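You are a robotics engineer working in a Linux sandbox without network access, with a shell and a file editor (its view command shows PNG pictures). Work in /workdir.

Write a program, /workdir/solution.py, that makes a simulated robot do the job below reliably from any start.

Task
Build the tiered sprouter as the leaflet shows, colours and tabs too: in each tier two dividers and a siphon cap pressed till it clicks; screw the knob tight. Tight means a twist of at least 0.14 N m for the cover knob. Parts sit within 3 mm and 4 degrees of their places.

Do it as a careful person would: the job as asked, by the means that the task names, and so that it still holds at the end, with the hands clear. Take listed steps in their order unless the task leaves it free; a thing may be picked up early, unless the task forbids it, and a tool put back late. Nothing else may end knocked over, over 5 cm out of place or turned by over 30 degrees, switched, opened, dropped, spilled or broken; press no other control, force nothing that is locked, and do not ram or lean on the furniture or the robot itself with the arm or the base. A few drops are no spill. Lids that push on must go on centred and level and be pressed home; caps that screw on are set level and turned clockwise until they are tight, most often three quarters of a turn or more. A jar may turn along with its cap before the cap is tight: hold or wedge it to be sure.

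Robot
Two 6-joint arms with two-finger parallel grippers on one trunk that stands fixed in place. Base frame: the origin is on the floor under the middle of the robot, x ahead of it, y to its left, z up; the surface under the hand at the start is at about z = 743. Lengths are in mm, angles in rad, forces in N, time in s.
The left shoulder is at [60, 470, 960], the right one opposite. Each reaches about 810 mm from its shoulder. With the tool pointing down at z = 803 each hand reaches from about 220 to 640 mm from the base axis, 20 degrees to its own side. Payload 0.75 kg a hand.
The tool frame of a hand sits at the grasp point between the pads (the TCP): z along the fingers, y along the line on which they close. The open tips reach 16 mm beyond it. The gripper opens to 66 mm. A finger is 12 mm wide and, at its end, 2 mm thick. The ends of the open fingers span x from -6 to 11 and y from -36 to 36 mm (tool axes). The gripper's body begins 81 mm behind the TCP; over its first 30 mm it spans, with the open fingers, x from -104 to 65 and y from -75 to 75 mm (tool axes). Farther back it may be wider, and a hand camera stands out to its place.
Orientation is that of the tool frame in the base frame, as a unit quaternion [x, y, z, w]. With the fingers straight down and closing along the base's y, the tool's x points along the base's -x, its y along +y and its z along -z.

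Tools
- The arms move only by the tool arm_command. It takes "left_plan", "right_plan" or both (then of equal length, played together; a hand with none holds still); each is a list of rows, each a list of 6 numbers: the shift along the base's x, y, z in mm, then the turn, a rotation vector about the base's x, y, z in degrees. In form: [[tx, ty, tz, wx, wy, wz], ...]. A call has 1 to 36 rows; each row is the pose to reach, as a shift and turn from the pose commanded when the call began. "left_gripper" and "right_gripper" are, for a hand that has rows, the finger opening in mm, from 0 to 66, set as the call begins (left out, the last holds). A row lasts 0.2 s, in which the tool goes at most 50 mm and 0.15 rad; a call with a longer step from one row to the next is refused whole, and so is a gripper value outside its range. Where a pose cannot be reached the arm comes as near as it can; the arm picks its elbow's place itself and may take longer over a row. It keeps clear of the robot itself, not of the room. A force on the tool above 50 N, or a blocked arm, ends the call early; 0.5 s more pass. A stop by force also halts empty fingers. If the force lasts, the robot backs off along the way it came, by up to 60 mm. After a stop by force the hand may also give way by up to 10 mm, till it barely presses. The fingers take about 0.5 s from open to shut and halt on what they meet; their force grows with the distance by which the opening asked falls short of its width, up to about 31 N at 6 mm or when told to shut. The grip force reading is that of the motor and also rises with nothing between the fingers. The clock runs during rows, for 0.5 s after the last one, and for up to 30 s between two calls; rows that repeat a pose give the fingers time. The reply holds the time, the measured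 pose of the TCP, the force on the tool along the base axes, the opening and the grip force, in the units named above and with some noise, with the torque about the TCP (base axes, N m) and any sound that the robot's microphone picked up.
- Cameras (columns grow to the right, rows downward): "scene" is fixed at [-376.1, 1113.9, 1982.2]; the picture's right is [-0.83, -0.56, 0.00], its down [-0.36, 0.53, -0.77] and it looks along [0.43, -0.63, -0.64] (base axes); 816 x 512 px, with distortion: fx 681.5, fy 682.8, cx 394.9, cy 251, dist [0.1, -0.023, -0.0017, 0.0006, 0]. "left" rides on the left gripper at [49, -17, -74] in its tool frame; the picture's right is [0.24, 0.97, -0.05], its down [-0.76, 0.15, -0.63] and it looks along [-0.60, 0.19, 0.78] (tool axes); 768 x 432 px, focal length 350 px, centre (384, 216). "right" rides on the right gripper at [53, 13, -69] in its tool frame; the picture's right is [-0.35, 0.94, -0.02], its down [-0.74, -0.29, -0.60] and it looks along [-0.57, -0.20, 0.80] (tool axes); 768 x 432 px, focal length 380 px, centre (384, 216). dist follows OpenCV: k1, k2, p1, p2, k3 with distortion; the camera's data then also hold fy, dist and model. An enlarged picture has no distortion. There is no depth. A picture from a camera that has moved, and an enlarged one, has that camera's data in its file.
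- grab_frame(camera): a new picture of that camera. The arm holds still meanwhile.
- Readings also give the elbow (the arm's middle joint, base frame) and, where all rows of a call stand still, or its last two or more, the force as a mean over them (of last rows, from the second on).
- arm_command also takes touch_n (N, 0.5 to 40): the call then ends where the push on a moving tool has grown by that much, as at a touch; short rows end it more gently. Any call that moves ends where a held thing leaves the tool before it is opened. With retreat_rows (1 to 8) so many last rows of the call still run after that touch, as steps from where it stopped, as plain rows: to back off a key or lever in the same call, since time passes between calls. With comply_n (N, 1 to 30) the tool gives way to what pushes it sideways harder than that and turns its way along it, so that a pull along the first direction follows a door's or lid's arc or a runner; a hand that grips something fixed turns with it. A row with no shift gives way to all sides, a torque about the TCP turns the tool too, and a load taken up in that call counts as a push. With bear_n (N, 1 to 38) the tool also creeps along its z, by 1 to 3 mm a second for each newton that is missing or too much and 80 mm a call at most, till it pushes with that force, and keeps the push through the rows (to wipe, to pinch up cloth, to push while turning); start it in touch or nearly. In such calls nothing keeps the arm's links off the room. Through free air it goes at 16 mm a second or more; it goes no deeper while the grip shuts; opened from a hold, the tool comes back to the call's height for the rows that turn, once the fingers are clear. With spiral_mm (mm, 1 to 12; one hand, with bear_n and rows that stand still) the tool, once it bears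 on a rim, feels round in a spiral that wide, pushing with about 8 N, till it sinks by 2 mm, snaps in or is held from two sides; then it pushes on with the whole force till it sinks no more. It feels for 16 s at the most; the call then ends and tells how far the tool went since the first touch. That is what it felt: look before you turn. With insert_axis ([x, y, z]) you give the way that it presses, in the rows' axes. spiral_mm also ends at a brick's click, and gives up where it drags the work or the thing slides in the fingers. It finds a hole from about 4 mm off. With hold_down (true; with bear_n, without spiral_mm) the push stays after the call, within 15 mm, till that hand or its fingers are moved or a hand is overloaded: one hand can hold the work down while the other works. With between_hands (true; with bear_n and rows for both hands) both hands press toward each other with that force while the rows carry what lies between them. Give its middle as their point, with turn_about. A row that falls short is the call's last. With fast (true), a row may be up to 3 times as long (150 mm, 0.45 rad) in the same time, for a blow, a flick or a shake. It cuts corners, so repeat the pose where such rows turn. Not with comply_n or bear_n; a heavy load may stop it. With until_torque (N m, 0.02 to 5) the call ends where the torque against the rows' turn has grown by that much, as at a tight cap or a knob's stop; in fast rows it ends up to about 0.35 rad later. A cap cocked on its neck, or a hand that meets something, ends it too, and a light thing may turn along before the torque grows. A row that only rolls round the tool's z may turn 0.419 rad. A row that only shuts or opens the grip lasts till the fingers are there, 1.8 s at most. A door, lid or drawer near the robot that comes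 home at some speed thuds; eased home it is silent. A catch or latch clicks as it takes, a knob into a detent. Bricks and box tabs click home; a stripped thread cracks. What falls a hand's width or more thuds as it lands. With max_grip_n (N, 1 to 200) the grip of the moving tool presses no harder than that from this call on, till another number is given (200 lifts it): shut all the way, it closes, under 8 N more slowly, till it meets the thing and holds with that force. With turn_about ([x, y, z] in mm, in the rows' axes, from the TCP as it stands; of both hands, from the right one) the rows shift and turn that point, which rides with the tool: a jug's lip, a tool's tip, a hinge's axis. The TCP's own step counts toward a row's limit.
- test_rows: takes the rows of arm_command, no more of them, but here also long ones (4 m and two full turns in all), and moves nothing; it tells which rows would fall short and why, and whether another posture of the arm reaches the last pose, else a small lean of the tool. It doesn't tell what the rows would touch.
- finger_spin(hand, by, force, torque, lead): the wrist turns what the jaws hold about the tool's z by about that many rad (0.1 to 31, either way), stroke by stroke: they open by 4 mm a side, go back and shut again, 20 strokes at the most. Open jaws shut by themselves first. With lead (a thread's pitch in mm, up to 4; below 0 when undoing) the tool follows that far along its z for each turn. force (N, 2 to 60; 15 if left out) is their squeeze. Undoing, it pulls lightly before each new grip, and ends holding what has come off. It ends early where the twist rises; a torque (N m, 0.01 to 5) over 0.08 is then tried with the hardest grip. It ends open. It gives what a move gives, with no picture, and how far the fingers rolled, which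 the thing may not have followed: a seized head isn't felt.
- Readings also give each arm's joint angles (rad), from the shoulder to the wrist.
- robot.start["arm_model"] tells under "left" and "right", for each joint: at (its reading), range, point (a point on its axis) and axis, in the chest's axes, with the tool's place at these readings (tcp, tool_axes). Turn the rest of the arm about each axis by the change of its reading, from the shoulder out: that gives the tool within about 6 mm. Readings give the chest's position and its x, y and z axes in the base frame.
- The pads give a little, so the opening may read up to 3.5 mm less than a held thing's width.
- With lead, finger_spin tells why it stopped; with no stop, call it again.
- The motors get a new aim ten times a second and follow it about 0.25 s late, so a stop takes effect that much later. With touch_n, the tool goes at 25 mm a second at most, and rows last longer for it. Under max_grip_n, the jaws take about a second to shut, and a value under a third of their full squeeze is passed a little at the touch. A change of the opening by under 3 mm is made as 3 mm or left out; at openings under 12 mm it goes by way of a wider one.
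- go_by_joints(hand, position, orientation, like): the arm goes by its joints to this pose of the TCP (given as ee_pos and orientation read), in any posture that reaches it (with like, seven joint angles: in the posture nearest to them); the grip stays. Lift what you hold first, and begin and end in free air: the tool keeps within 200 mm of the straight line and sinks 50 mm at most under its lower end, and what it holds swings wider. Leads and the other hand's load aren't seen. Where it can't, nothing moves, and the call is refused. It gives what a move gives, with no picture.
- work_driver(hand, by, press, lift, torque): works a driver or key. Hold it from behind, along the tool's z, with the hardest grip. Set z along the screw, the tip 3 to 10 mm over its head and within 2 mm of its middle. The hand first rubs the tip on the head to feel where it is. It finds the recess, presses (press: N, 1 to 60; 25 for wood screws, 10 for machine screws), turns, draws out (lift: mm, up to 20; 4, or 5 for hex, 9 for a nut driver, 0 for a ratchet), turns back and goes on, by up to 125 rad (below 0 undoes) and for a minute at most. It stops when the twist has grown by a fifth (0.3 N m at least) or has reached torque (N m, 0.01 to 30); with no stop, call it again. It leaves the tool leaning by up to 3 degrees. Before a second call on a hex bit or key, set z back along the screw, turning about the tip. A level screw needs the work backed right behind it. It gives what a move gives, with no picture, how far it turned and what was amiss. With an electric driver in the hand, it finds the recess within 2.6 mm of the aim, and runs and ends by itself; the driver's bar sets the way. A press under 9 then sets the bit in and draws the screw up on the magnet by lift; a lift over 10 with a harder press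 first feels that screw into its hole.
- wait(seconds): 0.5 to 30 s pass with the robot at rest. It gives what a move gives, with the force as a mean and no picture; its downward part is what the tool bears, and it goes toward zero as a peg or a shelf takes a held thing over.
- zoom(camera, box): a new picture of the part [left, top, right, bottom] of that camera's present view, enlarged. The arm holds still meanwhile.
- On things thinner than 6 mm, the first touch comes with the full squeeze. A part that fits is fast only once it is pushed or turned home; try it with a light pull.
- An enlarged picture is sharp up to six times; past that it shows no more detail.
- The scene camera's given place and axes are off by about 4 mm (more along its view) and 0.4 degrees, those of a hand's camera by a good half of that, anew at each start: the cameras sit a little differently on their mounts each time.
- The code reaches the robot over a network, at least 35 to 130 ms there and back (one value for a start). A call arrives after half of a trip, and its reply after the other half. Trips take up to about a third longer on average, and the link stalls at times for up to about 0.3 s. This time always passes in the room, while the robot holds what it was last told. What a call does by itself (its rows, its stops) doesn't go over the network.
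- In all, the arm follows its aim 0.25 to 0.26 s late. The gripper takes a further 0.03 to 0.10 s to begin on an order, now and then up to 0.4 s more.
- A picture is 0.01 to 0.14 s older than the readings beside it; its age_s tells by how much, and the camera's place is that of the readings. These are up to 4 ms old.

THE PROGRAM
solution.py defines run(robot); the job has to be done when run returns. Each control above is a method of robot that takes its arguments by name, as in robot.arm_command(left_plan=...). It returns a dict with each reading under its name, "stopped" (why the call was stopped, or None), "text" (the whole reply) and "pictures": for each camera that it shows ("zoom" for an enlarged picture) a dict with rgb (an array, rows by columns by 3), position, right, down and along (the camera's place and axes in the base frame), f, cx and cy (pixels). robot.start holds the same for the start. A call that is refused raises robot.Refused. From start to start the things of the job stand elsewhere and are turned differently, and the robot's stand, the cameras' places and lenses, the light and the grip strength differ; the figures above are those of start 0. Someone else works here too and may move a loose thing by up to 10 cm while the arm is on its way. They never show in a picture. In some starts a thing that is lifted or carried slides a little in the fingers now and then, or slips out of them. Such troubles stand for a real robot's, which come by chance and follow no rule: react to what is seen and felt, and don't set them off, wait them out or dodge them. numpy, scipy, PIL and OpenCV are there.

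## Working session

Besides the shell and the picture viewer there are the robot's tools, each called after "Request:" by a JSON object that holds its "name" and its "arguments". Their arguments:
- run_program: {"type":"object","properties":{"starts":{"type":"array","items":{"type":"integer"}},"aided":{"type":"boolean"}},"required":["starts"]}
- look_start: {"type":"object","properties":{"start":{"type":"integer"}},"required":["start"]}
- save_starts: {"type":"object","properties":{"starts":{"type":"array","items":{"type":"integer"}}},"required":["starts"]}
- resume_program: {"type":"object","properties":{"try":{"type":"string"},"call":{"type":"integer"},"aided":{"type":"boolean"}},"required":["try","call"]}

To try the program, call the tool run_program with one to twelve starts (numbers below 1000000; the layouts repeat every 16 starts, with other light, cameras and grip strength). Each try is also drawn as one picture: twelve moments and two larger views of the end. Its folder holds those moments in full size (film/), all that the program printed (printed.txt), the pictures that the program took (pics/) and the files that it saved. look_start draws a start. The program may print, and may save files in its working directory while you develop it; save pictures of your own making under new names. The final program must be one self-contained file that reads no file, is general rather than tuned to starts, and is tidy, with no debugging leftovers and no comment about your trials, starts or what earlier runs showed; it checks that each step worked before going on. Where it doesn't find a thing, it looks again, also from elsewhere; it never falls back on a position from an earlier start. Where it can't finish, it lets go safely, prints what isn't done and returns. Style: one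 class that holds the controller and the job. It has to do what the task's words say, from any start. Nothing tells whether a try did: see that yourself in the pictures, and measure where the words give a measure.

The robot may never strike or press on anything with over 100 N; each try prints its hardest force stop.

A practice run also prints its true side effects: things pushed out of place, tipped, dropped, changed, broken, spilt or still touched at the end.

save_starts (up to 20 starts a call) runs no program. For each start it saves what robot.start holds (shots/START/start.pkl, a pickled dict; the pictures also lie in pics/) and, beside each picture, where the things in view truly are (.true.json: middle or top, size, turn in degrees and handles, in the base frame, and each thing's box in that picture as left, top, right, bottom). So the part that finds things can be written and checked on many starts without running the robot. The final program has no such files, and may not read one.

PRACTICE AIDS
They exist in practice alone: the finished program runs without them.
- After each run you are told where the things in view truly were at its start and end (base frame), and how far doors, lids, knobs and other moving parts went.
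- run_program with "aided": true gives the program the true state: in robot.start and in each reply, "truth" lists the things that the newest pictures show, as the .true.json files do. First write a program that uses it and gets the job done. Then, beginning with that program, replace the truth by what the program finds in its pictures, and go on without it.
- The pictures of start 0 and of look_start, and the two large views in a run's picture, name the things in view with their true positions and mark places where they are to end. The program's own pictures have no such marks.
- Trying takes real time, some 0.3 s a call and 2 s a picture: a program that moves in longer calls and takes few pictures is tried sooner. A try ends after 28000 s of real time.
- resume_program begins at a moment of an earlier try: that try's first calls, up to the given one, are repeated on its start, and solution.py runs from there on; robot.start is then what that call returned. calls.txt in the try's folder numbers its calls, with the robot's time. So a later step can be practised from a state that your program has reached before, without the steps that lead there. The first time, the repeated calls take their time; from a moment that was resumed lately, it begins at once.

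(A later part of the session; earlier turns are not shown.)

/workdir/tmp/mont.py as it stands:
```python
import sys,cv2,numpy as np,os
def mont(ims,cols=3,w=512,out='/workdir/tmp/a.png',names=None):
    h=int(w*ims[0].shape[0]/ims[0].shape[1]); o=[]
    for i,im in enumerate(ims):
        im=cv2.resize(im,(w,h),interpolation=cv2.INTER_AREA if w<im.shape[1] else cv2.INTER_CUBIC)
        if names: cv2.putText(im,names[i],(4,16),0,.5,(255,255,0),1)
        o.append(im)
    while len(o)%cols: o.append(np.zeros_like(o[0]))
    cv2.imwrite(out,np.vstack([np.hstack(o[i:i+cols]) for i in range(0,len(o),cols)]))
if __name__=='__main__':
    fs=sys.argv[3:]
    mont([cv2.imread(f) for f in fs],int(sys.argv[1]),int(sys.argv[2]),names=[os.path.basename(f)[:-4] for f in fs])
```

```bash
cd /workdir && cat dev/p5.py dev/p6.py dev/dbg.py
```

```text
    # ------------------------------------------------------------ choosing grips and places

    def holds(self, thing):
        """Ways to take a thing as it lies: tool poses in its frame, and the width that each spans."""
        model, pose = thing.model, self.pose(thing)
        if model.twins is not None or lean(pose) < .3:
            return self.sized(model.grips) @ shift(*-TIP), np.full(len(model.grips), model.across * self.size())
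        tilts = np.arange(-45, 46, 7.5)
        heading = np.arctan2(pose[Y, Z], pose[X, Z])
        yaws = around(16 if lean(pose) > 2.8 else 4 if abs(lean(pose) - pi / 2) < .3 else 2)
        tips = shift((5 * abs(np.sin(radians(tilts))) - 6) * np.tan(radians(tilts))) @ pinches(shift(z=-6), tilts)
        grips = product(inv(pose) @ shift(*self.middle(thing)), turn(Z, heading + yaws), tips @ shift(*-TIP))
        return grips, np.where(abs(grips[:, Z, Y]) > .7, model.height, model.across) * self.size()

    @staticmethod
    def in_hand(thing, grips):
        """The grips, with a round thing's frame turned about its axis so that it lines up with the fingers."""
        if thing.model.twins is not None:
            return grips
        roll = np.where(abs(grips[:, Z, Y]) > .7, np.arctan2(grips[:, Y, Z], grips[:, X, Z]),
                        np.arctan2(-grips[:, X, Y], grips[:, Y, Y]))
        return turn(Z, -roll) @ grips

    def effort(self, arm, poses):
        """The cost of holding the tool at the poses and a little above them."""
        return ((self.solve(arm, poses)[1] + self.solve(arm, shift(z=45) @ poses)[1]) / 2 + 2 * (pi - lean(poses)) ** 2
                + norm(poses[:, :2, 3] - arm.shoulder[:2], axis=1) / 500)

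    def crowding(self, arm, poses, opening, thing):
        fingers, body = self.clearance(arm, poses, opening, ignore=[thing, self.other(arm)])
        return (np.maximum(7 - fingers, 0) / 4) ** 3 + (np.maximum(16 - body, 0) / 8) ** 3

    def plan(self, thing, goals, costs=0., limit=25.):
        """The cheapest way to carry the thing to one of the goal poses, or None."""
        takes, widths = self.holds(thing)
        grips, best = self.in_hand(thing, takes), Record(cost=limit, arm=None)
        gapes = widths + thing.model.gape - thing.model.across
        for arm, gape in [(arm, gape) for arm in self.arms for gape in set(gapes)]:
            taking = np.where(gapes == gape, self.effort(arm, self.pose(thing) @ takes), np.inf)
            usable = np.flatnonzero(taking < best.cost)
            taking[usable] += self.crowding(arm, self.pose(thing) @ takes[usable], gape, thing)
            usable = np.argsort(taking)[:min((taking < best.cost).sum(), 12000 // len(goals))]
            leaves = product(goals, grips[usable])
            totals = self.effort(arm, leaves) + (np.resize(costs, len(goals))[:, None] + taking[usable]).ravel()
            for batch in np.array_split(np.argsort(totals), len(totals) // 60 + 1):
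                if not len(batch) or totals[batch[0]] >= best.cost:
                    break
                totals[batch] += self.crowding(arm, leaves[batch], gape, thing)
                if totals[batch].min() < best.cost:
                    goal, grip = divmod(batch[totals[batch].argmin()], len(usable))
                    best = Record(cost=totals[batch].min(), arm=arm, thing=thing, goal=goals[goal], gape=gape,
                                  take=takes[usable[grip]], grip=grips[usable[grip]], width=widths[usable[grip]])
        return best if best.arm else None

    def room_round(self, points, but):
        """How far points lie, seen from above, from all known things but one."""
        taken = np.zeros(CELLS.shape[:2], 'u1')
        for thing in self.known():
            if thing is not but:
                fill_hull(taken, ((apply(self.placing(thing), thing.model.corners)[:, :2] - MAP_LOW) / MAP_CELL)[:, ::-1], 1)
        return self.distance_to(taken > 0, points)

    def free_spots(self, thing, arms):
        """A few places on even, bare ground in easy reach of the arms."""
        kinds = self.ground_votes.argmax(0)
        even = np.maximum(self.distance_to(kinds != TABLE, CELLS), self.distance_to(kinds != BOARD, CELLS))
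        cost = (6 * ramp(even, 30, 8) ** 2 + 3 * ramp(self.room_round(CELLS, thing), 90, 0) ** 2
                + 9 * ramp(self.beyond(CELLS), 0, 60) ** 2 + norm(CELLS - self.middle(thing)[:2], axis=2) / 400)
        for arm in arms:
            cost += ((norm(CELLS - arm.shoulder[:2], axis=2) - 390) / 130) ** 2
        cost[even < 10] = np.inf
        spots, costs = [], []
        while len(spots) < 5 and np.isfinite(cost).any():
            cell = np.unravel_index(cost.argmin(), cost.shape)
            spots.append(shift(*CELLS[cell], self.level(self.board if kinds[cell] == BOARD else self.table)))
            costs.append(cost[cell])
            cost[norm(CELLS - CELLS[cell], axis=2) < 45] = np.inf
        return np.reshape(spots, (-1, 4, 4)), np.array(costs)

    def site_cost(self, poses):
        """How awkward it would be for the arms to build on a base at these poses."""
        left, right = (poses[:, :2, 3] - arm.shoulder[:2] for arm in self.arms)
        crosswise = abs((unit(right) * poses[:, :2, X]).sum(1))
        rim = apply(self.placing(self.base, poses), np.vstack([rounded(78, 58, 6, 0)[::4], circle(58, 0, count=4)]))
        return ((np.maximum(norm(left, axis=1) - 510, 0) / 35) ** 2 + (np.maximum(norm(right, axis=1) - 560, 0) / 70) ** 2
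                + (np.maximum(norm(right, axis=1) - 540, 0) * crosswise / 25) ** 2
                + 4 * ramp(self.room_round(rim, self.base).min(1), 35, 0) ** 2)

    def sites(self):
        """Poses for the base on bare table, and their costs."""
        here = self.pose(self.base)
        under = depth_in(BASE, apply(inv(self.placing(self.base)), np.dstack([CELLS, CELLS[..., 0] * 0 + here[Z, 3]]))) < 10
        blocked = (self.ground_votes.argmax(0) != TABLE) & ~under | (self.ground_votes.argmax(0) == BOARD) & ~under
        blocked = cv2.morphologyEx(blocked.astype('u1'), cv2.MORPH_OPEN, np.ones((5, 5))) > 0
        poses = product(shift(*np.meshgrid(np.arange(280, 520, 10), np.arange(-100, 130, 10)), here[Z, 3]),
                        turn(Z, around(24)))
        corners = apply(self.placing(self.base, poses), block(np.linspace(-78, 78, 9), np.linspace(-58, 58, 7), (0,)))
        costs = (self.site_cost(poses) + 20 * ramp(self.distance_to(blocked, corners).min(1), 14, -2) ** 2
                 + 20 * ramp(self.beyond(poses[:, :3, 3]), -55, -20) ** 2
                 + norm(poses[:, :3, 3] - here[:3, 3], axis=1) / 200 + .3 * (1 - poses[:, :3, X] @ here[:3, X]))
        order = np.argsort(costs)[:40]
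        return poses[order], costs[order]

    # ------------------------------------------------------------ handling

    def make_way(self, arm, pose):
        """Takes the other hand away if it is near the pose."""
        if norm(apply(self.pose(self.other(arm)), (0, 0, -90))[:2] - apply(pose, (0, 0, -90))[:2]) < 200:
            self.park(self.other(arm))

    def pick(self, move):
        """Takes the thing and lifts it. False if it has gone from its place or isn't in the fingers."""
        arm, thing = move.arm, move.thing
        self.make_way(arm, self.pose(thing) @ move.take)
        self.travel(arm, shift(z=55) @ self.pose(thing) @ move.take, OPEN)
        for height in (24, 0):
            if not self.track(thing, [self.look(arm, [thing])], (1.5, 1.5, .3, 0, 0, .02), .5):
                self.lose(thing)
                return False
            self.glide(arm, shift(z=height) @ self.pose(thing) @ move.take, tries=3, tolerance=.8, opening=move.gape)
        self.grip(arm, 0)
        if not max(.4 * move.width, move.width - 4) < arm.width < 1.05 * move.width + 2.8:
            self.grip(arm, move.gape)
            self.glide(arm, shift(z=40) @ self.pose(arm))
            self.lose(thing)
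            return False
        arm.held = move.thing
        self.put(thing, arm, self.pose(arm) @ inv(move.grip), GRASP, apply(self.pose(arm), TIP))
        move.bias = arm.bias.copy()
        self.glide(arm, shift(z=25) @ self.pose(arm), tries=3, tolerance=4)
        return self.holding(move)

    def holding(self, move):
        """Whether the thing is still between the fingers."""
        if move.arm.held and move.arm.width < .5 * move.width:
            move.arm.held = None
            self.lose(move.thing)
        return move.arm.held is not None

    def carrying(self, move, pose):
        """The tool's pose that gives the held thing this one, or as nearly as level as the arm can reach."""
        grip = inv(self.pose(move.thing)) @ self.pose(move.arm)
        swing = change_between(pose @ grip, pose @ move.grip) * (0, 0, 0, 1, 1, 1)
        poses = np.array([nudged(pose, share * swing) @ grip for share in np.linspace(0, 1, 9)])
        return poses[np.argmax(np.r_[np.isfinite(self.solve(move.arm, poses[:-1])[1]), True])]

    def let_go(self, move, parent, pose, deviations):
        arm = move.arm
        self.follow(arm, [arm.joints], free=False)
        self.grip(arm, move.gape)
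        arm.held, arm.bias = None, move.bias
        self.put(move.thing, parent, pose, deviations)
        self.glide(arm, shift(z=45) @ self.pose(arm))

    def set_down(self, move, rest):
        """Puts the held thing on the ground at the goal, from where it settles into the resting pose."""
        arm, thing = move.arm, move.thing
        self.make_way(arm, self.carrying(move, move.goal))
        self.travel(arm, self.carrying(move, shift(z=18) @ move.goal))
        if not self.holding(move):
            return False
        self.track_held(thing, [self.look(arm, [thing])])
        self.glide(arm, self.carrying(move, shift(z=6) @ move.goal))
        self.glide(arm, self.carrying(move, shift(z=-1.5) @ move.goal), .1, free=False)
        surface, rise, tipped = self.resting(thing)
        self.let_go(move, surface, rest, (3, 3, min(rise, 1.5), .005, .005, .05))
        self.anchor(thing, arm.camera)
        self.grip(arm, OPEN)
        if not self.track(thing, [self.look(arm, [thing])], least=.7):
            self.lose(thing)
        return thing.known

    def stand_by(self, move):
        """Puts the free hand where it sees the support and is out of the working hand's way."""
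        watcher, point = self.other(move.arm), apply(self.placing(move.support), (0, 0, 30))
        self.make_way(watcher, shift(*point) @ DOWN)
        move.arm.bound_for = shift(z=(0, 45, 90)) @ self.over(move) @ move.grip
        self.view_from(watcher, point, 310, 40, self.outward(watcher, point))
        move.arm.bound_for = []

    def find_stack(self, move):
        """Makes sure, before the working hand shades it, of where the stack stands."""
        watcher = self.other(move.arm)
        for attempt in range(3):
            self.loosen(self.base, SKID)
            if self.track(move.support, [self.look(watcher, [move.support])], least=.5):
                return
            self.loosen(self.base, (40, 40, 0, 0, 0, .2))
            self.view_from(watcher, self.middle(move.support), 380, 55 + 10 * attempt)
            self.relocate(move.support, self.look(watcher), 140)
            self.stand_by(move)
        raise GiveUp(f'the {move.support.name} was not found again')

    def watch(self, move, touched=False):
        """Measures with both cameras how the thing stands to its support. False if it isn't seen."""
        views = [self.look(arm, [move.support, move.thing], 10) for arm in (self.other(move.arm), move.arm)]
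        slack = 4 if touched else 1
        found = self.track_held(move.thing, views, slack) if move.arm.held else self.track(move.thing, views)
        if found and move.support is not self.base:
            for slack in (.2 * slack, 3):
                self.loosen(self.base, slack * SKID)
                if self.track(move.support, views, least=.4):
                    break
        return found

    def over(self, move, height=0.):
        """The thing's pose at some height over its place."""
        return self.pose(move.support) @ shift(z=height * self.size()) @ move.place

    def misfit(self, move):
        """How far the thing is beside its place, how high over it its highest foot is, and how much it leans."""
        model, miss = move.thing.model, change_between(self.over(move), self.pose(move.thing))
        corners = apply(inv(self.over(move)) @ self.placing(move.thing), model.corners)
        return Record(aside=norm(miss[:2]) + (model.twins is not None) * model.radius * abs(miss[5]) / 2,
                      height=miss[Z] / self.size(), top=(corners[:, Z] / self.size() - model.corners[:, Z]).max(),
                      lean=norm(miss[3:5]))

    def steer(self, move, height, pace, aside=UPRIGHT, **options):
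        return self.glide(move.arm, self.carrying(move, self.over(move, height) @ aside), pace, **options)

    def thread(self, move, gate, aside):
        """Lines the held thing up over a narrow part of its way and tells whether it then goes through."""
        for _ in range(3):
            self.steer(move, gate + 6, .2, aside, tries=2, tolerance=1)
            if not (self.holding(move) and self.watch(move)):
                return False
            if self.misfit(move).aside < 2.5 and self.misfit(move).lean < .03:
                break
        for step in range(7):
            miss = change_between(self.over(move, gate) @ aside, self.pose(move.thing))
            if step and norm(miss[:2]) + move.thing.model.radius * abs(miss[5]) / 2 < .45 + .05 * step:
                break
            self.steer(move, gate + np.clip(miss[Z] - 1.2, 2, 5), .1, aside)
        self.steer(move, gate - 5, .05, aside, free=False)
        return self.holding(move) and self.watch(move, True) and self.misfit(move).top < gate - 1.5

    def lower(self, move):
        """Brings the held thing down to its place on the support."""
        gates = move.thing.model.gates
        self.travel(move.arm, self.carrying(move, self.over(move, gates[0] + 22)))
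        if not (self.holding(move) and self.watch(move)):
            return False
        for gate in gates:
            if not any(move.arm.held and self.thread(move, gate, aside) for aside in FEELERS):
                return False
        self.steer(move, 0, .08, push=2, free=False)
        return self.holding(move)

    def seat(self, move):
        """Sets the held thing into its place and lets it go. Tells whether it then sits right."""
        arm, thing = move.arm, move.thing
        aside = shift(z=20) @ self.pose(arm)
        for _ in range(2):
            self.find_stack(move)
            lowered = self.lower(move)
            if not arm.held:
                return False
            if lowered:
                break
            self.glide(arm, shift(z=thing.model.gates[0] + 12) @ self.pose(arm), .15)
            self.travel(arm, aside)
        else:
            raise GiveUp(f'the {thing.name} does not go in')
        if thing.model is CAP:
            for push in (12, 20, 28, 34):
                self.follow(arm, [arm.joints], push=push, free=False)
                if 'click' in self.reply['text']:
                    break
        self.let_go(move, move.support, self.over(move), (.7, .7, .7, .008, .008, .008))
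        self.grip(arm, OPEN)
        return self.watch(move, True) and max(self.misfit(move).aside, self.misfit(move).top) < 2.5

    # ------------------------------------------------------------ the job

    def place_base(self):
        """Moves the base, if need be, to where both hands can work on it."""
        for _ in range(5):
            if not self.find(self.base):
                continue
            sites, costs = self.sites()
            if self.site_cost(self.pose(self.base)[None])[0] < costs[0] + .5:
                return
            move = self.plan(self.base, sites, costs)
            if not move or (self.pick(move) and self.set_down(move, move.goal)):
                return
        raise GiveUp('the base was not found')

    def restage(self, thing):
        """Moves a round thing to a handy spot: upright if it can be, else lying so that it can be stood up next."""
        arm = self.nearest_arm(self.middle(thing))
        spots, costs = self.free_spots(thing, [arm])
        leans = radians([0, -8, 8, -16, 16, -90, 90, -105, 105])
        goals = product(spots, turn(Z, around(12)), turn(Y, leans))
        lying = lean(goals) > 1
        stances = np.where(lying[:, None, None], turn(Y, np.resize(np.sign(leans) * pi / 2, len(goals))), UPRIGHT)
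        rests = goals @ turn(Y, -np.resize(leans, len(goals))) @ stances
        for poses in (goals, rests):
            poses[:, Z, 3] += poses[:, Z, 3] - apply(self.placing(thing, poses), thing.model.corners)[..., Z].min(1)
        pointing = (unit(goals[:, :2, 3] - arm.shoulder[:2]) * goals[:, :2, Z]).sum(1)
        costs = np.repeat(costs, 12 * len(leans)) + 15 * (lean(goals) - lean(rests)) ** 2 + lying * (9 + pointing)
        move = self.plan(thing, goals, costs, 50)
        if not move:
            raise GiveUp(f'the {thing.name} cannot be reached')
        if self.pick(move):
            self.set_down(move, rests[abs(goals - move.goal).sum((1, 2)).argmin()])

    def add(self, choices, support, place):
        """Fits one of the choices at a place on the support."""
        for _ in range(8):
            loose = [thing for thing in choices if not thing.fitted]
            moves = []
            for thing in self.known(loose) or loose[:1]:
                if self.find(thing) and lean(self.pose(thing)) < .3:
                    twins = turn(Z, around(24)) if thing.model.twins is None else thing.model.twins
                    moves.append(self.plan(thing, self.pose(support) @ self.sized(place) @ twins))
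            move = min(filter(None, moves), key=lambda move: move.cost, default=None)
            if not move:
                for thing in self.known(loose)[:1]:
                    self.restage(thing)
                continue
            move.support, move.place = support, inv(self.pose(support)) @ move.goal
            self.stand_by(move)
            if self.pick(move) and self.seat(move):
                move.thing.fitted = True
                return
        raise GiveUp(f'the {choices[0].model.name} could not be fitted')

    def steps(self):
        support, place = self.base, shift(z=36)
        for tier in self.tiers:
            yield [tier], support, place
            yield self.dividers, tier, shift(-SLOT_X, 0, 8)
            yield self.dividers, tier, shift(SLOT_X, 0, 8)
            yield self.caps, tier, shift(STEM_X, 0, 10)
            support, place = tier, shift(z=34) @ turn(Z, pi)
        yield [self.cover], support, place

    def build(self):
        self.begin()
        self.survey()
        self.place_base()
        for step in self.steps():
            self.add(*step)


def run(robot):
    Builder(robot).build()


# ======================================================== development only
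import os, pickle, time, sys, traceback, copy
np.set_printoptions(precision=1, suppress=True, linewidth=200)
LOG = None
def log(*a):
    global LOG
    if LOG is None: LOG = open('log.txt', 'w') if not os.environ.get('OFFLINE') else sys.stdout
    print(*a, file=LOG, flush=True)
class Tap:
    def __init__(s, robot, n=0): s.r = robot; s.start = robot.start; s.Refused = robot.Refused; s.n = n; s.truth = robot.start.get('truth'); s.clock = 0
    def __getattr__(s, name):
        def call(**kw):
            out = getattr(s.r, name)(**kw); s.n += 1; s.clock = out.get('clock', s.clock)
            if out.get('truth') and out['pictures']:
                new = out['truth']; many = ('bed divider', 'siphon cap')
                s.truth = new + [t for t in (s.truth or []) if not any(u['name'] == t['name'] and (t['name'] not in many or norm(np.subtract(u['centre'], t['centre'])) < 6) for u in new)]
            extra = [l for l in out['text'].split('\n') if not l.startswith(('clock', 'left', 'right', 'chest', 'truth'))] if not out['pictures'] else []
            if out.get('stopped') or extra: log(f'  #{s.n} {name}:', out.get('stopped'), ' | '.join(extra)[:400])
            return out
        return call
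def overlay(b, sights, im=None):
    for s in sights:
        if not hasattr(s.view, 'im'): s.view.im = np.ascontiguousarray((255 * np.clip(s.view.rgb[..., ::-1] / 255, 0, 1) ** .8).astype('u1'))
        s.view.pose = b.pose(s.view.arm.camera)
        for p, w in zip(project(s.view, apply(b.placing(s.thing), s.points))[0], s.weights):
            cv2.circle(s.view.im, tuple(np.clip(p * 16, -9e4, 9e4).astype(int).tolist()), 14, (255, 80, 0) if w > .5 else (255, 0, 255), -1, cv2.LINE_AA, 4)
        cv2.imwrite(f'ov/{s.view.n:04d}.jpg', s.view.im)
TRUE = {'base': ('sprouter base', (0, -.9, 21)), 'cover': ('sprouter cover', (0, 0, 15.5)), 'knob': ('cover knob', (0, 0, 9.5)), 'divider': ('bed divider', (0, 0, 12)), 'siphon': ('siphon cap', (0, 0, 10))}
class Dbg(Builder):
    def snap(s, name, **more):
        d = {k: v for k, v in s.__dict__.items() if k not in ('robot', 'reply')}
        pickle.dump((d, more), open(f'snap/{name}.pkl', 'wb'))
    def look(s, arm, *a, **k):
        v = Builder.look(s, arm, *a, **k); v.n = s.robot.n
        s.snap(f'{v.n:04d}', arm=arm.name, f=v.f, centre=v.centre, truth=s.robot.truth)
        return v
    def off(s, thing):
        name, c = TRUE.get(thing.name.split()[0], (thing.name, (9, 0, 20)))
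        p = apply(s.placing(thing), c); T = [t for t in (s.robot.truth or []) if t['name'] == name]
        if not T: return f'at {p}'
        t = min(T, key=lambda t: norm(p - t['centre'])); M = s.pose(thing); per = 360 if thing.model in (TIER, BASE) else 180
        dy = (np.degrees(np.arctan2(M[1, 0], M[0, 0])) - t['yaw'] + per / 2) % per - per / 2
        return f"at {p.round()} err {p - t['centre']}" + (f' yaw {dy:.1f}' if thing.model.twins is not None else '') + f" tilt {np.degrees(lean(M)):.1f}/{t.get('tilt')}"
    def fit(s, thing, views, *a):
        t0 = time.process_time(); r = Builder.fit(s, thing, views, *a)
        if r.sights and os.path.isdir('ov'): overlay(s, r.sights)
        if thing.sized or r.quality < .6:
            line = (f'  #{[v.n for v in views]} {"".join(v.arm.name[0] for v in views)} {thing.name}: q {r.quality:.2f} sc {r.score:.2f} sh {r.share:.2f} su {r.surprise:.0f} ' + (s.off(thing) if thing.sized else ''))
            if getattr(s, 'hush', None) is None: log(line)
            else: s.hush.append(((r.quality + r.score) / 2 - r.surprise / 200, line))
        return r
    def check_mark(s, thing, view):
        was = thing.checked; r = Builder.check_mark(s, thing, view)
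        if not was and thing.checked: log('    mark', thing.name, np.round(r, 2).tolist(), thing.checked)
        return r
    def plan(s, thing, goals, *a):
        t0 = time.process_time(); m = Builder.plan(s, thing, goals, *a)
        if m: log(f'    plan {thing.name}: {m.arm.name} cost {m.cost:.1f} tilts {180 - np.degrees(lean(s.pose(thing) @ m.take)):.0f} {180 - np.degrees(lean(m.goal @ m.grip)):.0f} w {m.width:.1f} goal {m.goal[:3, 3].round()} lean {np.degrees(lean(m.goal)):.0f} yaw {np.degrees(np.arctan2(m.goal[1, 0], m.goal[0, 0])):.0f} cpu {time.process_time() - t0:.1f}')
        else: log('    plan', thing.name, None)
        return m
    def glide(s, arm, pose, *a, **k):
        n = s.robot.n; r = Builder.glide(s, arm, pose, *a, **k); m = change_between(pose, s.pose(arm))
        log(f'    glide x{s.robot.n - n} off {m[:3]} {np.degrees(m[3:])} F {arm.force} w {arm.width}')
        return r
    def follow(s, arm, waypoints, *a, **k):
        before = [arm.joints.copy(), arm.aim.copy(), np.array(waypoints[-1]) - ([arm.joints, *waypoints][-2])]; r = Builder.follow(s, arm, waypoints, *a, **k)
        open('moves.txt', 'a').write(' '.join(map(str, np.r_[arm is s.left, k.get('free', True) and r, bool(arm.held) and arm.held.model.radius, (a or [1])[0], np.ravel(before), waypoints[-1], arm.aim, arm.joints, arm.force].round(6))) + '\n')
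        if abs(arm.joints - waypoints[-1]).max() > .03: log('    !! lag', ((arm.joints - waypoints[-1]) * 1e3).round(), arm.force)
        return r
    def track_held(s, thing, views, *a):
        s.hush = []; r = Builder.track_held(s, thing, views, *a); lines = s.hush; s.hush = None
        for l in lines[:1]: log(l[1])
        if len(lines) > 1: log('  searched' + max(lines[1:])[1])
        return r
    def grip(s, arm, *a, **k):
        r = Builder.grip(s, arm, *a, **k); log(f'    #{s.robot.n} grip {a} w {arm.width} N {s.reply[arm.name + "_grasp_force"]} F {arm.force}')
        return r
    def watch(s, move, *a):
        r = Builder.watch(s, move, *a); m = change_between(move.place, inv(s.pose(move.support)) @ s.pose(move.thing))
        log(f'    watch {r} off {m[:3]} {np.degrees(m[3:])} inhand {s.state[move.thing.at] * np.repeat([1, 57.3], 3)}')
        return r
    def report(s):
        log('   size', s.size(), 'table', s.level(s.table), 'board', s.level(s.board))
        for t in s.known(): log('   =', t.name, t.checked, s.off(t), 'axis yaw', round(np.degrees(np.arctan2(*s.pose(t)[1::-1, 2]))) if t.model.twins is None else '')
        log('   unknown', [t.name for t in s.parts if not t.known])
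def traced(name, snap=False):
    f = getattr(Builder, name, None)
    if f is None: return
    def g(s, *a, **k):
        brief = lambda v: v.name if hasattr(v, 'name') else [brief(w) for w in v] if isinstance(v, list) and len(v) < 4 else v[:3, 3].round().tolist() if np.ndim(v) == 2 and np.shape(v) == (4, 4) else np.round(v, 2).tolist() if isinstance(v, (int, float, tuple)) or (isinstance(v, np.ndarray) and v.size < 4) else v if isinstance(v, str) else '.'
        n = s.robot.n; log(f'#{n} t={s.robot.clock:.0f} cpu={time.process_time():.0f} {name}', *[brief(v) for v in a])
        if snap: s.snap(f'{name}_{n:04d}')
        r = f(s, *a, **k)
        if isinstance(r, (bool, np.bool_)) and not r: log(f'  #{s.robot.n} {name} FAILED')
        return r
    setattr(Dbg, name, g)
def restore(path, robot=None):
    d, more = pickle.load(open(path, 'rb')); b = Dbg.__new__(Dbg); b.__dict__.update(d); b.robot = robot or Record(n=0, clock=0, truth=more.get('truth'))
    for t in b.parts: t.model = {'base': BASE, 'cover': COVER, 'knob': KNOB, 'divider': DIVIDER, 'siphon': CAP}.get(t.name.split()[0], TIER)
    for a in b.arms:
        for k, f in a.fingers.items(): f.model = FINGERS[k]
    return b, more
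def run(robot):
    os.makedirs('ov', exist_ok=True); os.makedirs('snap', exist_ok=True); cv2.setNumThreads(1)
    if RESUME:
        b = restore(RESUME, Tap(robot, int(RESUME[-8:-4])))[0]; b.read(robot.start)
    else: b = Dbg(Tap(robot))
    try: exec(MAIN, {**globals(), "b": b})
    except Exception: log(traceback.format_exc()); print(traceback.format_exc()[-150:])
    b.snap(f'end_{b.robot.n:04d}'); log('END', b.robot.n, b.robot.clock, 'cpu', time.process_time())
for n in 'search inspect view_from park pick set_down thread let_go lose restage'.split(): traced(n)
for n in 'survey place_base add seat'.split(): traced(n, True)
```

```bash
cd /workdir && cat tmp/ed.py tmp/ov.sh tmp/vw.py tmp/mc.py; ls runs; tail -90 runs/021_start0/log.txt | cut -c1-200
```

```text
def sub(path, old, new, count=1):
    s = open(path).read()
    assert s.count(old) >= 1, (path, old[:60], 'missing')
    assert count != 1 or s.count(old) == 1, (path, old[:60], s.count(old))
    open(path, 'w').write(s.replace(old, new))
def method(path, name, new):
    import re
    s = open(path).read()
    m = re.search(r'^( *)def %s\(.*?(?=^\1(?:def |@|# ---)|^\S|\Z)' % name, s, re.S | re.M)
    assert m, (path, name)
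    body = m.group(0); tail = body[len(body.rstrip('\n')):]
    open(path, 'w').write(s[:m.start()] + (new.strip('\n') + tail if new else '') + s[m.end():])
#!/bin/bash
# ov.sh run cols width n...
r=$1; c=$2; w=$3; shift 3; f=""; for n in "$@"; do f="$f $(ls /workdir/runs/$r*/ov/$(printf %04d $n).jpg)"; done; python3 /workdir/tmp/mont.py $c $w $f
# helpers: load a snapshot + its picture as a view
import os, sys, glob, json; os.environ['OFFLINE']='1'; sys.path.insert(0,'/workdir/tmp')
from sol import *
def load(run, n):
    run = run if run.startswith('/') else '/workdir/runs/' + run
    b, more = restore(f'{run}/snap/{n:04d}.pkl'); return b, view_of(b, run, n, more)
def view_of(b, run, n, more=None):
    run = run if run.startswith('/') else '/workdir/runs/' + run
    more = more or pickle.load(open(f'{run}/snap/{n:04d}.pkl', 'rb'))[1]
    arm = b.left if more['arm'] == 'left' else b.right
    snaps = sorted(int(os.path.basename(p)[:4]) for p in glob.glob(f'{run}/snap/[0-9]*.pkl'))
    pics = sorted(glob.glob(f'{run}/pics/*.png'), key=lambda p: int(os.path.basename(p).split('_')[0]))[-len(snaps):]
    rgb = cv2.imread(pics[snaps.index(n)])[..., ::-1]
    v = Record(arm=arm, n=n, pose=b.pose(arm.camera), f=more['f'], centre=more['centre'], size=rgb.shape[1::-1], rgb=cv2.GaussianBlur(rgb.astype('f4'), (0, 0), .7) * getattr(arm, "gains", 1))
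    return v
def draw(b, v, things, gamma=.6, k=1):
    im = (255 * np.clip(v.rgb[..., ::-1] / 255, 0, 1) ** gamma).astype('u1').copy()
    if k != 1: im = cv2.resize(im, None, fx=k, fy=k, interpolation=cv2.INTER_CUBIC)
    for t, c in zip(things, [(255, 0, 255), (255, 80, 0), (0, 0, 255), (0, 255, 255)] * 5):
        for p in b.sight(v, t).pixels: cv2.circle(im, tuple((((p + .5) * k - .5) * 16).astype(int).tolist()), 12, c, -1, cv2.LINE_AA, 4)
    return im
def show(ims, cols=2, path='/workdir/tmp/a.png'):
    while len(ims) % cols: ims = ims + [ims[0] * 0]
    cv2.imwrite(path, np.vstack([np.hstack(ims[i:i + cols]) for i in range(0, len(ims), cols)]))
from vw import *
import sol; sol.LOG=open('/dev/null','w')
kind=sys.argv[1]; model={'tier':TIER,'base':BASE,'cover':COVER,'divider':DIVIDER,'cap':CAP,'knob':KNOB}[kind]
S=[1.0,1.075,1.054,1.047,1.047,1.03,1.079,1.012,1.037,1.033,1.035,.965,.97,.953,.972,1.03]
NP=len(model.edges)*4; A=np.zeros((NP,NP)); B=np.zeros(NP); cnt=0; tot=[]
for R in sys.argv[2:]:
  for p in sorted(glob.glob(f'/workdir/runs/{R}/snap/[0-9]*.pkl')):
    n=int(os.path.basename(p)[:4]); b,v=load(R,n); b.doubt=1
    b.state[0]=S[int(R.split('start')[1])%16]-1; b.covariance[0]=0; b.covariance[:,0]=0
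    for t in b.known():
        if t.model is not model: continue
        s=b.sight(v,t)
        if len(s.points)<150 or s.share<.4: continue
        b.loosen(t,(2,2,2,.02,.02,.02)); r=Builder.fit(b,t,[v])
        if r.score<.68: continue
        s=r.sights[0]; moved,sl,sc=b.slopes(s)
        if sc.mean()<1.5: continue
        mis=s.places-moved[:,None]; odds=s.evidence*np.exp(-.5*(mis/np.maximum(1.3,.6*sc[:,None]))**2); tt=odds.sum(1); w=tt/(tt+.12); e=mis[np.arange(len(mis)),odds.argmax(1)]
        P=s.points; J=np.zeros((len(P),NP)); pl=b.placing(t); base=project(v,apply(pl,P))[0]
        for k,edge in enumerate(model.edges):
            lo,hi=edge.points.min(0),edge.points.max(0); c=(lo+hi)/2; h=(hi-lo)/2; rr=min(6,h[0],h[1]) if model.twins is not None else h[0]
            out=unit(((P-c)-np.clip(P-c,-(h-rr),h-rr))*(1,1,0)); up=np.clip((P[:,2]-lo[2]-1)/max(hi[2]-lo[2]-2,1e-3),0,1) if hi[2]-lo[2]>8 else np.ones(len(P))
            for j,d in enumerate([out*up[:,None],(0,0,1)*up[:,None],out*(1-up[:,None]),(0,0,1)*(1-up[:,None])]):
                J[:,4*k+j]=(s.numbers==k)*((project(v,apply(pl,P+.1*d))[0]-base)*s.normals).sum(1)*10
        G=sl[:,t.at]; W=w/(1+(.3*sc)**2)*min(1,100/len(w))
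        H=np.linalg.inv(G.T@(G*W[:,None])+np.diag([.02]*3+[100]*3)); JG=J.T@(G*W[:,None])
        A+=J.T@(J*W[:,None])-JG@H@JG.T; B+=J.T@(W*e)-JG@H@(G.T@(W*e)); cnt+=1; tot.append((r.quality,r.score,np.sqrt((w*(e/sc)**2).sum()/w.sum())))
prior=np.ones(NP); prior[:2]=1e4
C=np.linalg.inv(A+np.diag(prior)); x=C@B; np.set_printoptions(precision=2)
print(cnt,'views',np.mean(tot,0)); print('per edge: top out, top z, bottom out, bottom z | sd'); print(np.c_[x.reshape(-1,4),np.sqrt(np.diag(C)).reshape(-1,4)])
002_start2
003_start8
005_start0
006_start0
006_start1
006_start13
006_start2
007_start0
008_start0
009_start0
010_start0
010_start1
010_start13
010_start2
011_start0
011_start1
011_start13
011_start2
012_start0
013_start0
013_start1
013_start10
013_start14
013_start19
013_start7
014_start113
014_start114
014_start115
014_start116
014_start117
014_start118
014_start119
014_start120
014_start122
014_start123
014_start125
014_start126
015_start0
016_start0
017_start0
018_start0
019_start0
020_start0
021_start0
    watch False off [0.4 0.  6.4] [-0.5 -0.4  0.1] inhand [ 0.9 -0.2 -1.8 -0.4 -6.9  0.1]
  #340 thread FAILED
#340 t=479 cpu=18 thread . 12 [0.0, 1.0, 0.0]
    glide x2 off [ 0.3 -0.6 -0.1] [ 0.5 -0.6  0.2] F [ 0.9 -4.6 -1.6] w 14.9
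  #[343, 344] rl siphon cap 1: q 0.66 sc 0.79 sh 0.40 su 0 at [308.  61. 818.] err [ 0.7 -0.6  1.4] tilt 0.9/8
  #[343, 344] rl green tier: q 0.90 sc 0.85 sh 0.50 su 14 at [342.  41. 801.] err [ 1.7 -0.6  0.9] yaw -0.2 tilt 0.2/0
    watch True off [-1.8 -0.9 17.6] [-0.8  0.4  0.3] inhand [ 0.8 -0.2 -1.9 -0.4 -7.   0.1]
    glide x1 off [ 0.2 -0.4 -0.7] [ 0.1 -0.1  0.3] F [ 4.8 -7.6 -2.3] w 14.9
    glide x1 off [ 0.9 -0.5  4.3] [ 0.  -0.   0.3] F [-4.7  5.9  7.7] w 14.9
  #[347, 348] rl siphon cap 1: q 0.30 sc 0.43 sh 0.39 su 2 at [308.  62. 812.] err [ 1.6 -0.2  0.7] tilt 1.4/8
  searched  #[347, 348] rl siphon cap 1: q 0.40 sc 0.48 sh 0.42 su 8 at [309.  61. 813.] err [ 2.6 -1.3  1.6] tilt 16.8/8
    watch False off [-1.1 -1.2 11.3] [-0.   0.   0.3] inhand [ 0.8 -0.2 -1.9 -0.4 -7.   0.1]
  #348 thread FAILED
#348 t=486 cpu=19 thread . 12 [0.0, -1.0, 0.0]
    glide x1 off [ 0.2  0.9 -1.2] [ 0.  -0.   0.2] F [ 1.1 -1.  -3.4] w 14.9
  #[350, 351] rl siphon cap 1: q 0.51 sc 0.63 sh 0.40 su 0 at [305.  61. 818.] err [ 1.5 -0.7  1.6] tilt 0.5/8
  searched  #[350, 351] rl siphon cap 1: q 0.56 sc 0.67 sh 0.45 su 4 at [305.  61. 818.] err [ 1.3 -1.1  1.8] tilt 3.4/8
  #[350, 351] rl green tier: q 0.88 sc 0.82 sh 0.51 su 1 at [342.  42. 801.] err [ 1.6 -0.4  0.9] yaw -0.2 tilt 0.2/0
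    watch True off [ 0.2  0.2 17. ] [-3.5  0.1 -0.2] inhand [-0.1  0.1 -0.1 -3.5 -0.1 -0.1]
    glide x2 off [-0.4  0.7 -1. ] [-0.   0.3  0.2] F [-3.6  4.2  1.4] w 14.9
  #[354, 355] rl siphon cap 1: q 0.45 sc 0.58 sh 0.42 su 2 at [304.  61. 817.] err [ 0.5 -1.   1.1] tilt 0.7/10
  searched  #[354, 355] rl siphon cap 1: q 0.52 sc 0.57 sh 0.45 su 5 at [305.  62. 820.] err [ 0.7 -0.2  3.6] tilt 8.8/10
  #[354, 355] rl green tier: q 0.86 sc 0.82 sh 0.51 su 1 at [342.  42. 801.] err [ 1.6 -0.4  0.9] yaw -0.2 tilt 0.2/0
    watch True off [-0.4  0.2 19.2] [-3.6  8.5  0.1] inhand [ 0.8  0.9 -2.8 -3.8  2.7 -0.1]
    glide x2 off [ 0.8 -0.5  0.2] [-0.1  0.1  0.2] F [-3.1  4.  -0.3] w 14.9
  #[358, 359] rl siphon cap 1: q 0.58 sc 0.62 sh 0.46 su 8 at [305.  59. 817.] err [ 1.2 -1.8  2.1] tilt 0.4/19
  searched  #[358, 359] rl siphon cap 1: q 0.57 sc 0.63 sh 0.40 su 10 at [305.  60. 817.] err [ 1.3 -1.1  1.6] tilt 4.5/19
  #[358, 359] rl green tier: q 0.82 sc 0.79 sh 0.51 su 14 at [342.  42. 801.] err [ 1.5 -0.5  1. ] yaw -0.0 tilt 0.2/0
    watch True off [ 0.3  1.4 15.8] [ 1.1 -4.9 -0.9] inhand [-1.7 -0.1  1.9  1.  -6.6  0.1]
    glide x1 off [0.5 0.5 1.1] [-0.1 -0.  -0.2] F [ 5.7 -7.4 -2.3] w 14.9
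    glide x1 off [0.  0.4 0.3] [-0.   0.  -0.2] F [-0.5  1.9  1.3] w 14.9
    glide x1 off [ 0.9 -0.7  6.9] [-0.3 -0.2 -0.2] F [ 1.3  0.3 13.8] w 14.9
  #[363, 364] rl siphon cap 1: q 0.56 sc 0.63 sh 0.45 su 14 at [305.  60. 814.] err [-0.4 -0.2  0.6] tilt 8.3/14
  searched  #[363, 364] rl siphon cap 1: q 0.56 sc 0.62 sh 0.46 su 2 at [306.  60. 814.] err [ 1.  -0.4  0.8] tilt 8.9/14
  #[363, 364] rl green tier: q 0.82 sc 0.84 sh 0.51 su 8 at [342.  42. 801.] err [ 1.7 -0.5  1.1] yaw -0.2 tilt 0.2/0
    watch True off [-3.3  1.5 13.5] [-1.8  8.5  0.7] inhand [-0.2  0.4  0.  -1.7  3.  -0.1]
  #364 thread FAILED
#364 t=505 cpu=23 thread . 12 [1.0, 0.0, 0.0]
    glide x1 off [0.  0.6 0.4] [-0.2 -0.  -0. ] F [-6.5  8.   1. ] w 14.9
  #[366, 367] rl siphon cap 1: q 0.55 sc 0.59 sh 0.47 su 21 at [306.  62. 819.] err [ 0.6 -0.9  2.4] tilt 4.0/22
  searched  #[366, 367] rl siphon cap 1: q 0.71 sc 0.77 sh 0.39 su 8 at [307.  62. 818.] err [ 1.7 -0.8  1.4] tilt 17.0/22
  #[366, 367] rl green tier: q 0.84 sc 0.82 sh 0.52 su 3 at [342.  41. 801.] err [ 1.9 -0.5  1.1] yaw -0.2 tilt 0.2/0
    watch True off [ 2.5  0.  18. ] [  4.4 -15.5  -1.5] inhand [ 1.8 -0.8  1.   3.7  4.3  0.1]
    glide x1 off [-0.5 -0.1  0.5] [-0.3 -0.   0.2] F [ 4.9 -7.9 -2.1] w 14.9
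  #[369, 370] rl siphon cap 1: q 0.73 sc 0.80 sh 0.43 su 3 at [307.  61. 819.] err [ 0.9 -0.1  1.1] tilt 1.7/7
  #[369, 370] rl green tier: q 0.87 sc 0.83 sh 0.52 su 4 at [342.  42. 801.] err [ 1.6 -0.4  1.1] yaw -0.2 tilt 0.2/0
    watch True off [-1.7  0.7 18.7] [0.2 1.7 0.4] inhand [ 1.9 -1.   1.   3.8  2.8  0.1]
    glide x1 off [ 0.  -0.4 -0.5] [ 0.6 -0.9 -0.3] F [-4.7  6.9  0.2] w 14.9
  #[372, 373] rl siphon cap 1: q 0.68 sc 0.76 sh 0.44 su 1 at [307.  61. 818.] err [ 1.  -1.2  1.2] tilt 1.2/7
  #[372, 373] rl green tier: q 0.84 sc 0.82 sh 0.52 su 0 at [342.  42. 801.] err [ 1.7 -0.4  1.1] yaw -0.2 tilt 0.2/0
    watch True off [-1.5 -0.  17.3] [-0.9  0.9 -0.2] inhand [ 1.8 -1.   0.9  3.9  2.3  0.1]
    glide x1 off [-0.   0.7 -0.3] [-0.1  0.   0.1] F [-3.8  5.4  0.5] w 14.9
    glide x1 off [-0.4  1.2 -0.5] [0.1 0.2 0.1] F [-4.1  4.5  1. ] w 14.9
    glide x1 off [-0.6 -1.   0.4] [-0.6  0.3  0.2] F [-2.7  3.5  0.7] w 14.9
    glide x1 off [-0.6 -0.5  0.5] [-0.5  0.3  0.2] F [-3.3  3.2 -0.7] w 14.9
    glide x1 off [0.4 0.4 0.3] [-0.2 -0.  -0.1] F [-0.3 -0.8  1.7] w 14.9
    glide x1 off [ 1.5 -0.6  4.7] [-0.5 -0.2  0. ] F [-3.5  4.7  6.4] w 14.9
  #[380, 381] rl siphon cap 1: q 0.45 sc 0.50 sh 0.41 su 21 at [310.  60. 813.] err [ 2.8 -1.4  1.7] tilt 15.4/9
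  searched  #[380, 381] rl siphon cap 1: q 0.47 sc 0.52 sh 0.43 su 3 at [310.  60. 813.] err [ 2.8 -1.2  1.7] tilt 15.6/9
    watch False off [-3.  -0.  11.6] [0.3 0.4 0. ] inhand [ 1.8 -1.   0.9  3.9  2.3  0.1]
  #381 thread FAILED
#381 t=524 cpu=25 thread . 12 [-1.0, 0.0, 0.0]
    glide x1 off [ 0.5 -0.7  0. ] [-0.3  0.4 -0.1] F [ 2.7 -2.6 -3.3] w 14.9
  #[383, 384] rl siphon cap 1: q 0.81 sc 0.87 sh 0.44 su 0 at [305.  62. 819.] err [ 1.3 -0.5  2. ] tilt 0.8/10
  #[383, 384] rl green tier: q 0.88 sc 0.83 sh 0.51 su 1 at [342.  41. 801.] err [ 1.7 -0.6  1.1] yaw -0.2 tilt 0.2/0
    watch True off [ 0.7  0.2 18. ] [ 0.5 -0.5 -0.2] inhand [ 2.  -1.   0.9  3.9  2.6  0.2]
    glide x1 off [0.5 0.1 1.3] [-0.   0.8  0.3] F [0.3 0.8 2. ] w 14.9
    glide x1 off [ 1.7 -0.2  1.1] [-0.3  0.3  0.1] F [ 2.1 -2.3  2.5] w 14.9
  #[387, 388] rl siphon cap 1: q 0.28 sc 0.33 sh 0.43 su 1 at [306.  62. 809.] err [ 1.5 -0.5  1.7] tilt 0.7/10
  searched  #[387, 388] rl siphon cap 1: q 0.26 sc 0.31 sh 0.50 su 1 at [307.  61. 809.] err [ 2.2 -0.6  1.8] tilt 8.1/10
    watch False off [-0.3 -0.5  8.1] [ 0.4 -0.2  0.1] inhand [ 2.  -1.   0.9  3.9  2.6  0.2]
  #388 thread FAILED
    glide x1 off [-1.3  0.3 -0.7] [ 0.1  0.3 -0.2] F [-0.7  1.3 -4.6] w 14.9
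Traceback (most recent call last):
  File "solution.py", line 1688, in run
    try: exec(MAIN, {**globals(), "b": b})
         ~~~~^^^^^^^^^^^^^^^^^^^^^^^^^^^^^
  File "<string>", line 2, in <module>
  File "solution.py", line 1673, in g
    r = f(s, *a, **k)
  File "solution.py", line 1554, in add
    if self.pick(move) and self.seat(move):
                           ~~~~~~~~~^^^^^^
  File "solution.py", line 1673, in g
    r = f(s, *a, **k)
  File "solution.py", line 1494, in seat
    raise GiveUp(f'the {thing.name} does not go in')
<run_path>.GiveUp: the siphon cap 1 does not go in

END 390 537.2 cpu 26.109669016
```

```bash
cd /workdir && ls start0 start0/pics; cat shots/0/pics/000_scene.true.json | head -c 5000
```

```text
start0:
pics

start0/pics:
000_left.json
000_left.png
000_right.json
000_right.png
000_scene.json
000_scene.png
{"time_s": 0.0, "things": [{"name": "sprouter base", "centre": [462.0, 69.0, 765.0], "size": [156.0, 118.0, 42.0], "yaw": 125.0, "tilt": 0, "foot_top_z": [743.0, 786.0], "box": [331, 257, 377, 308]}, {"name": "green tier", "centre": [489.0, 279.0, 772.0], "size": [168.0, 110.0, 40.0], "yaw": 101.0, "tilt": 0, "foot_top_z": [752.0, 792.0], "box": [261, 291, 330, 352]}, {"name": "bed divider", "centre": [414.0, -337.0, 764.0], "size": [4.0, 103.0, 24.0], "yaw": 106.0, "tilt": 0, "foot_top_z": [752.0, 776.0], "box": [432, 206, 466, 219]}, {"name": "bed divider", "centre": [419.0, -367.0, 764.0], "size": [4.0, 103.0, 24.0], "yaw": 97.0, "tilt": 0, "foot_top_z": [752.0, 776.0], "box": [437, 198, 469, 215]}, {"name": "yellow tier", "centre": [376.0, -219.0, 772.0], "size": [168.0, 110.0, 40.0], "yaw": 115.0, "tilt": 0, "foot_top_z": [752.0, 792.0], "box": [420, 211, 461, 256]}, {"name": "bed divider", "centre": [417.0, -414.0, 764.0], "size":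 [4.0, 103.0, 24.0], "yaw": 99.0, "tilt": 0, "foot_top_z": [752.0, 776.0], "box": [445, 192, 477, 206]}, {"name": "bed divider", "centre": [555.0, -330.0, 764.0], "size": [4.0, 103.0, 24.0], "yaw": 99.0, "tilt": 0, "foot_top_z": [752.0, 776.0], "box": [402, 193, 424, 205]}, {"name": "orange tier", "centre": [534.0, -190.0, 772.0], "size": [168.0, 110.0, 40.0], "yaw": -73.0, "tilt": 0, "foot_top_z": [752.0, 792.0], "box": [361, 201, 412, 240]}, {"name": "bed divider", "centre": [554.0, -377.0, 764.0], "size": [4.0, 103.0, 24.0], "yaw": 105.0, "tilt": 0, "foot_top_z": [752.0, 776.0], "box": [403, 186, 433, 197]}, {"name": "bed divider", "centre": [570.0, -402.0, 764.0], "size": [4.0, 103.0, 24.0], "yaw": 101.0, "tilt": 0, "foot_top_z": [752.0, 776.0], "box": [411, 181, 432, 190]}, {"name": "sprouter cover", "centre": [358.0, 253.0, 767.0], "size": [150.0, 110.0, 31.0], "yaw": -78.0, "tilt": 0, "foot_top_z": [752.0, 783.0], "box": [310, 316, 376, 372]}, {"name": "siphon cap", "centre": [483.0, 399.0, 760.0], "size": [16.0, 16.0, 20.0], "yaw": -14.0, "tilt": 90, "foot_top_z": [752.0, 768.0], "box": [259, 355, 269, 362]}, {"name": "siphon cap", "centre": [481.0, 463.0, 760.0], "size": [16.0, 16.0, 20.0], "yaw": 129.0, "tilt": 90, "foot_top_z": [752.0, 768.0], "box": [241, 371, 250, 382]}, {"name": "siphon cap", "centre": [340.0, 431.0, 760.0], "size": [16.0, 16.0, 20.0], "yaw": -74.0, "tilt": 90, "foot_top_z": [752.0, 768.0], "box": [297, 390, 306, 401]}, {"name": "cover knob", "centre": [285.0, 352.0, 761.0], "size": [30.0, 30.0, 19.0], "yaw": -162.0, "tilt": 0, "foot_top_z": [752.0, 771.0], "box": [336, 375, 349, 389]}, {"name": "divider board", "centre": [467.0, -269.0, 753.0], "size": [321.0, 291.0, 19.0], "yaw": -81.0, "tilt": 0, "foot_top_z": [743.0, 763.0], "box": [353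, 190, 485, 268]}]}
```

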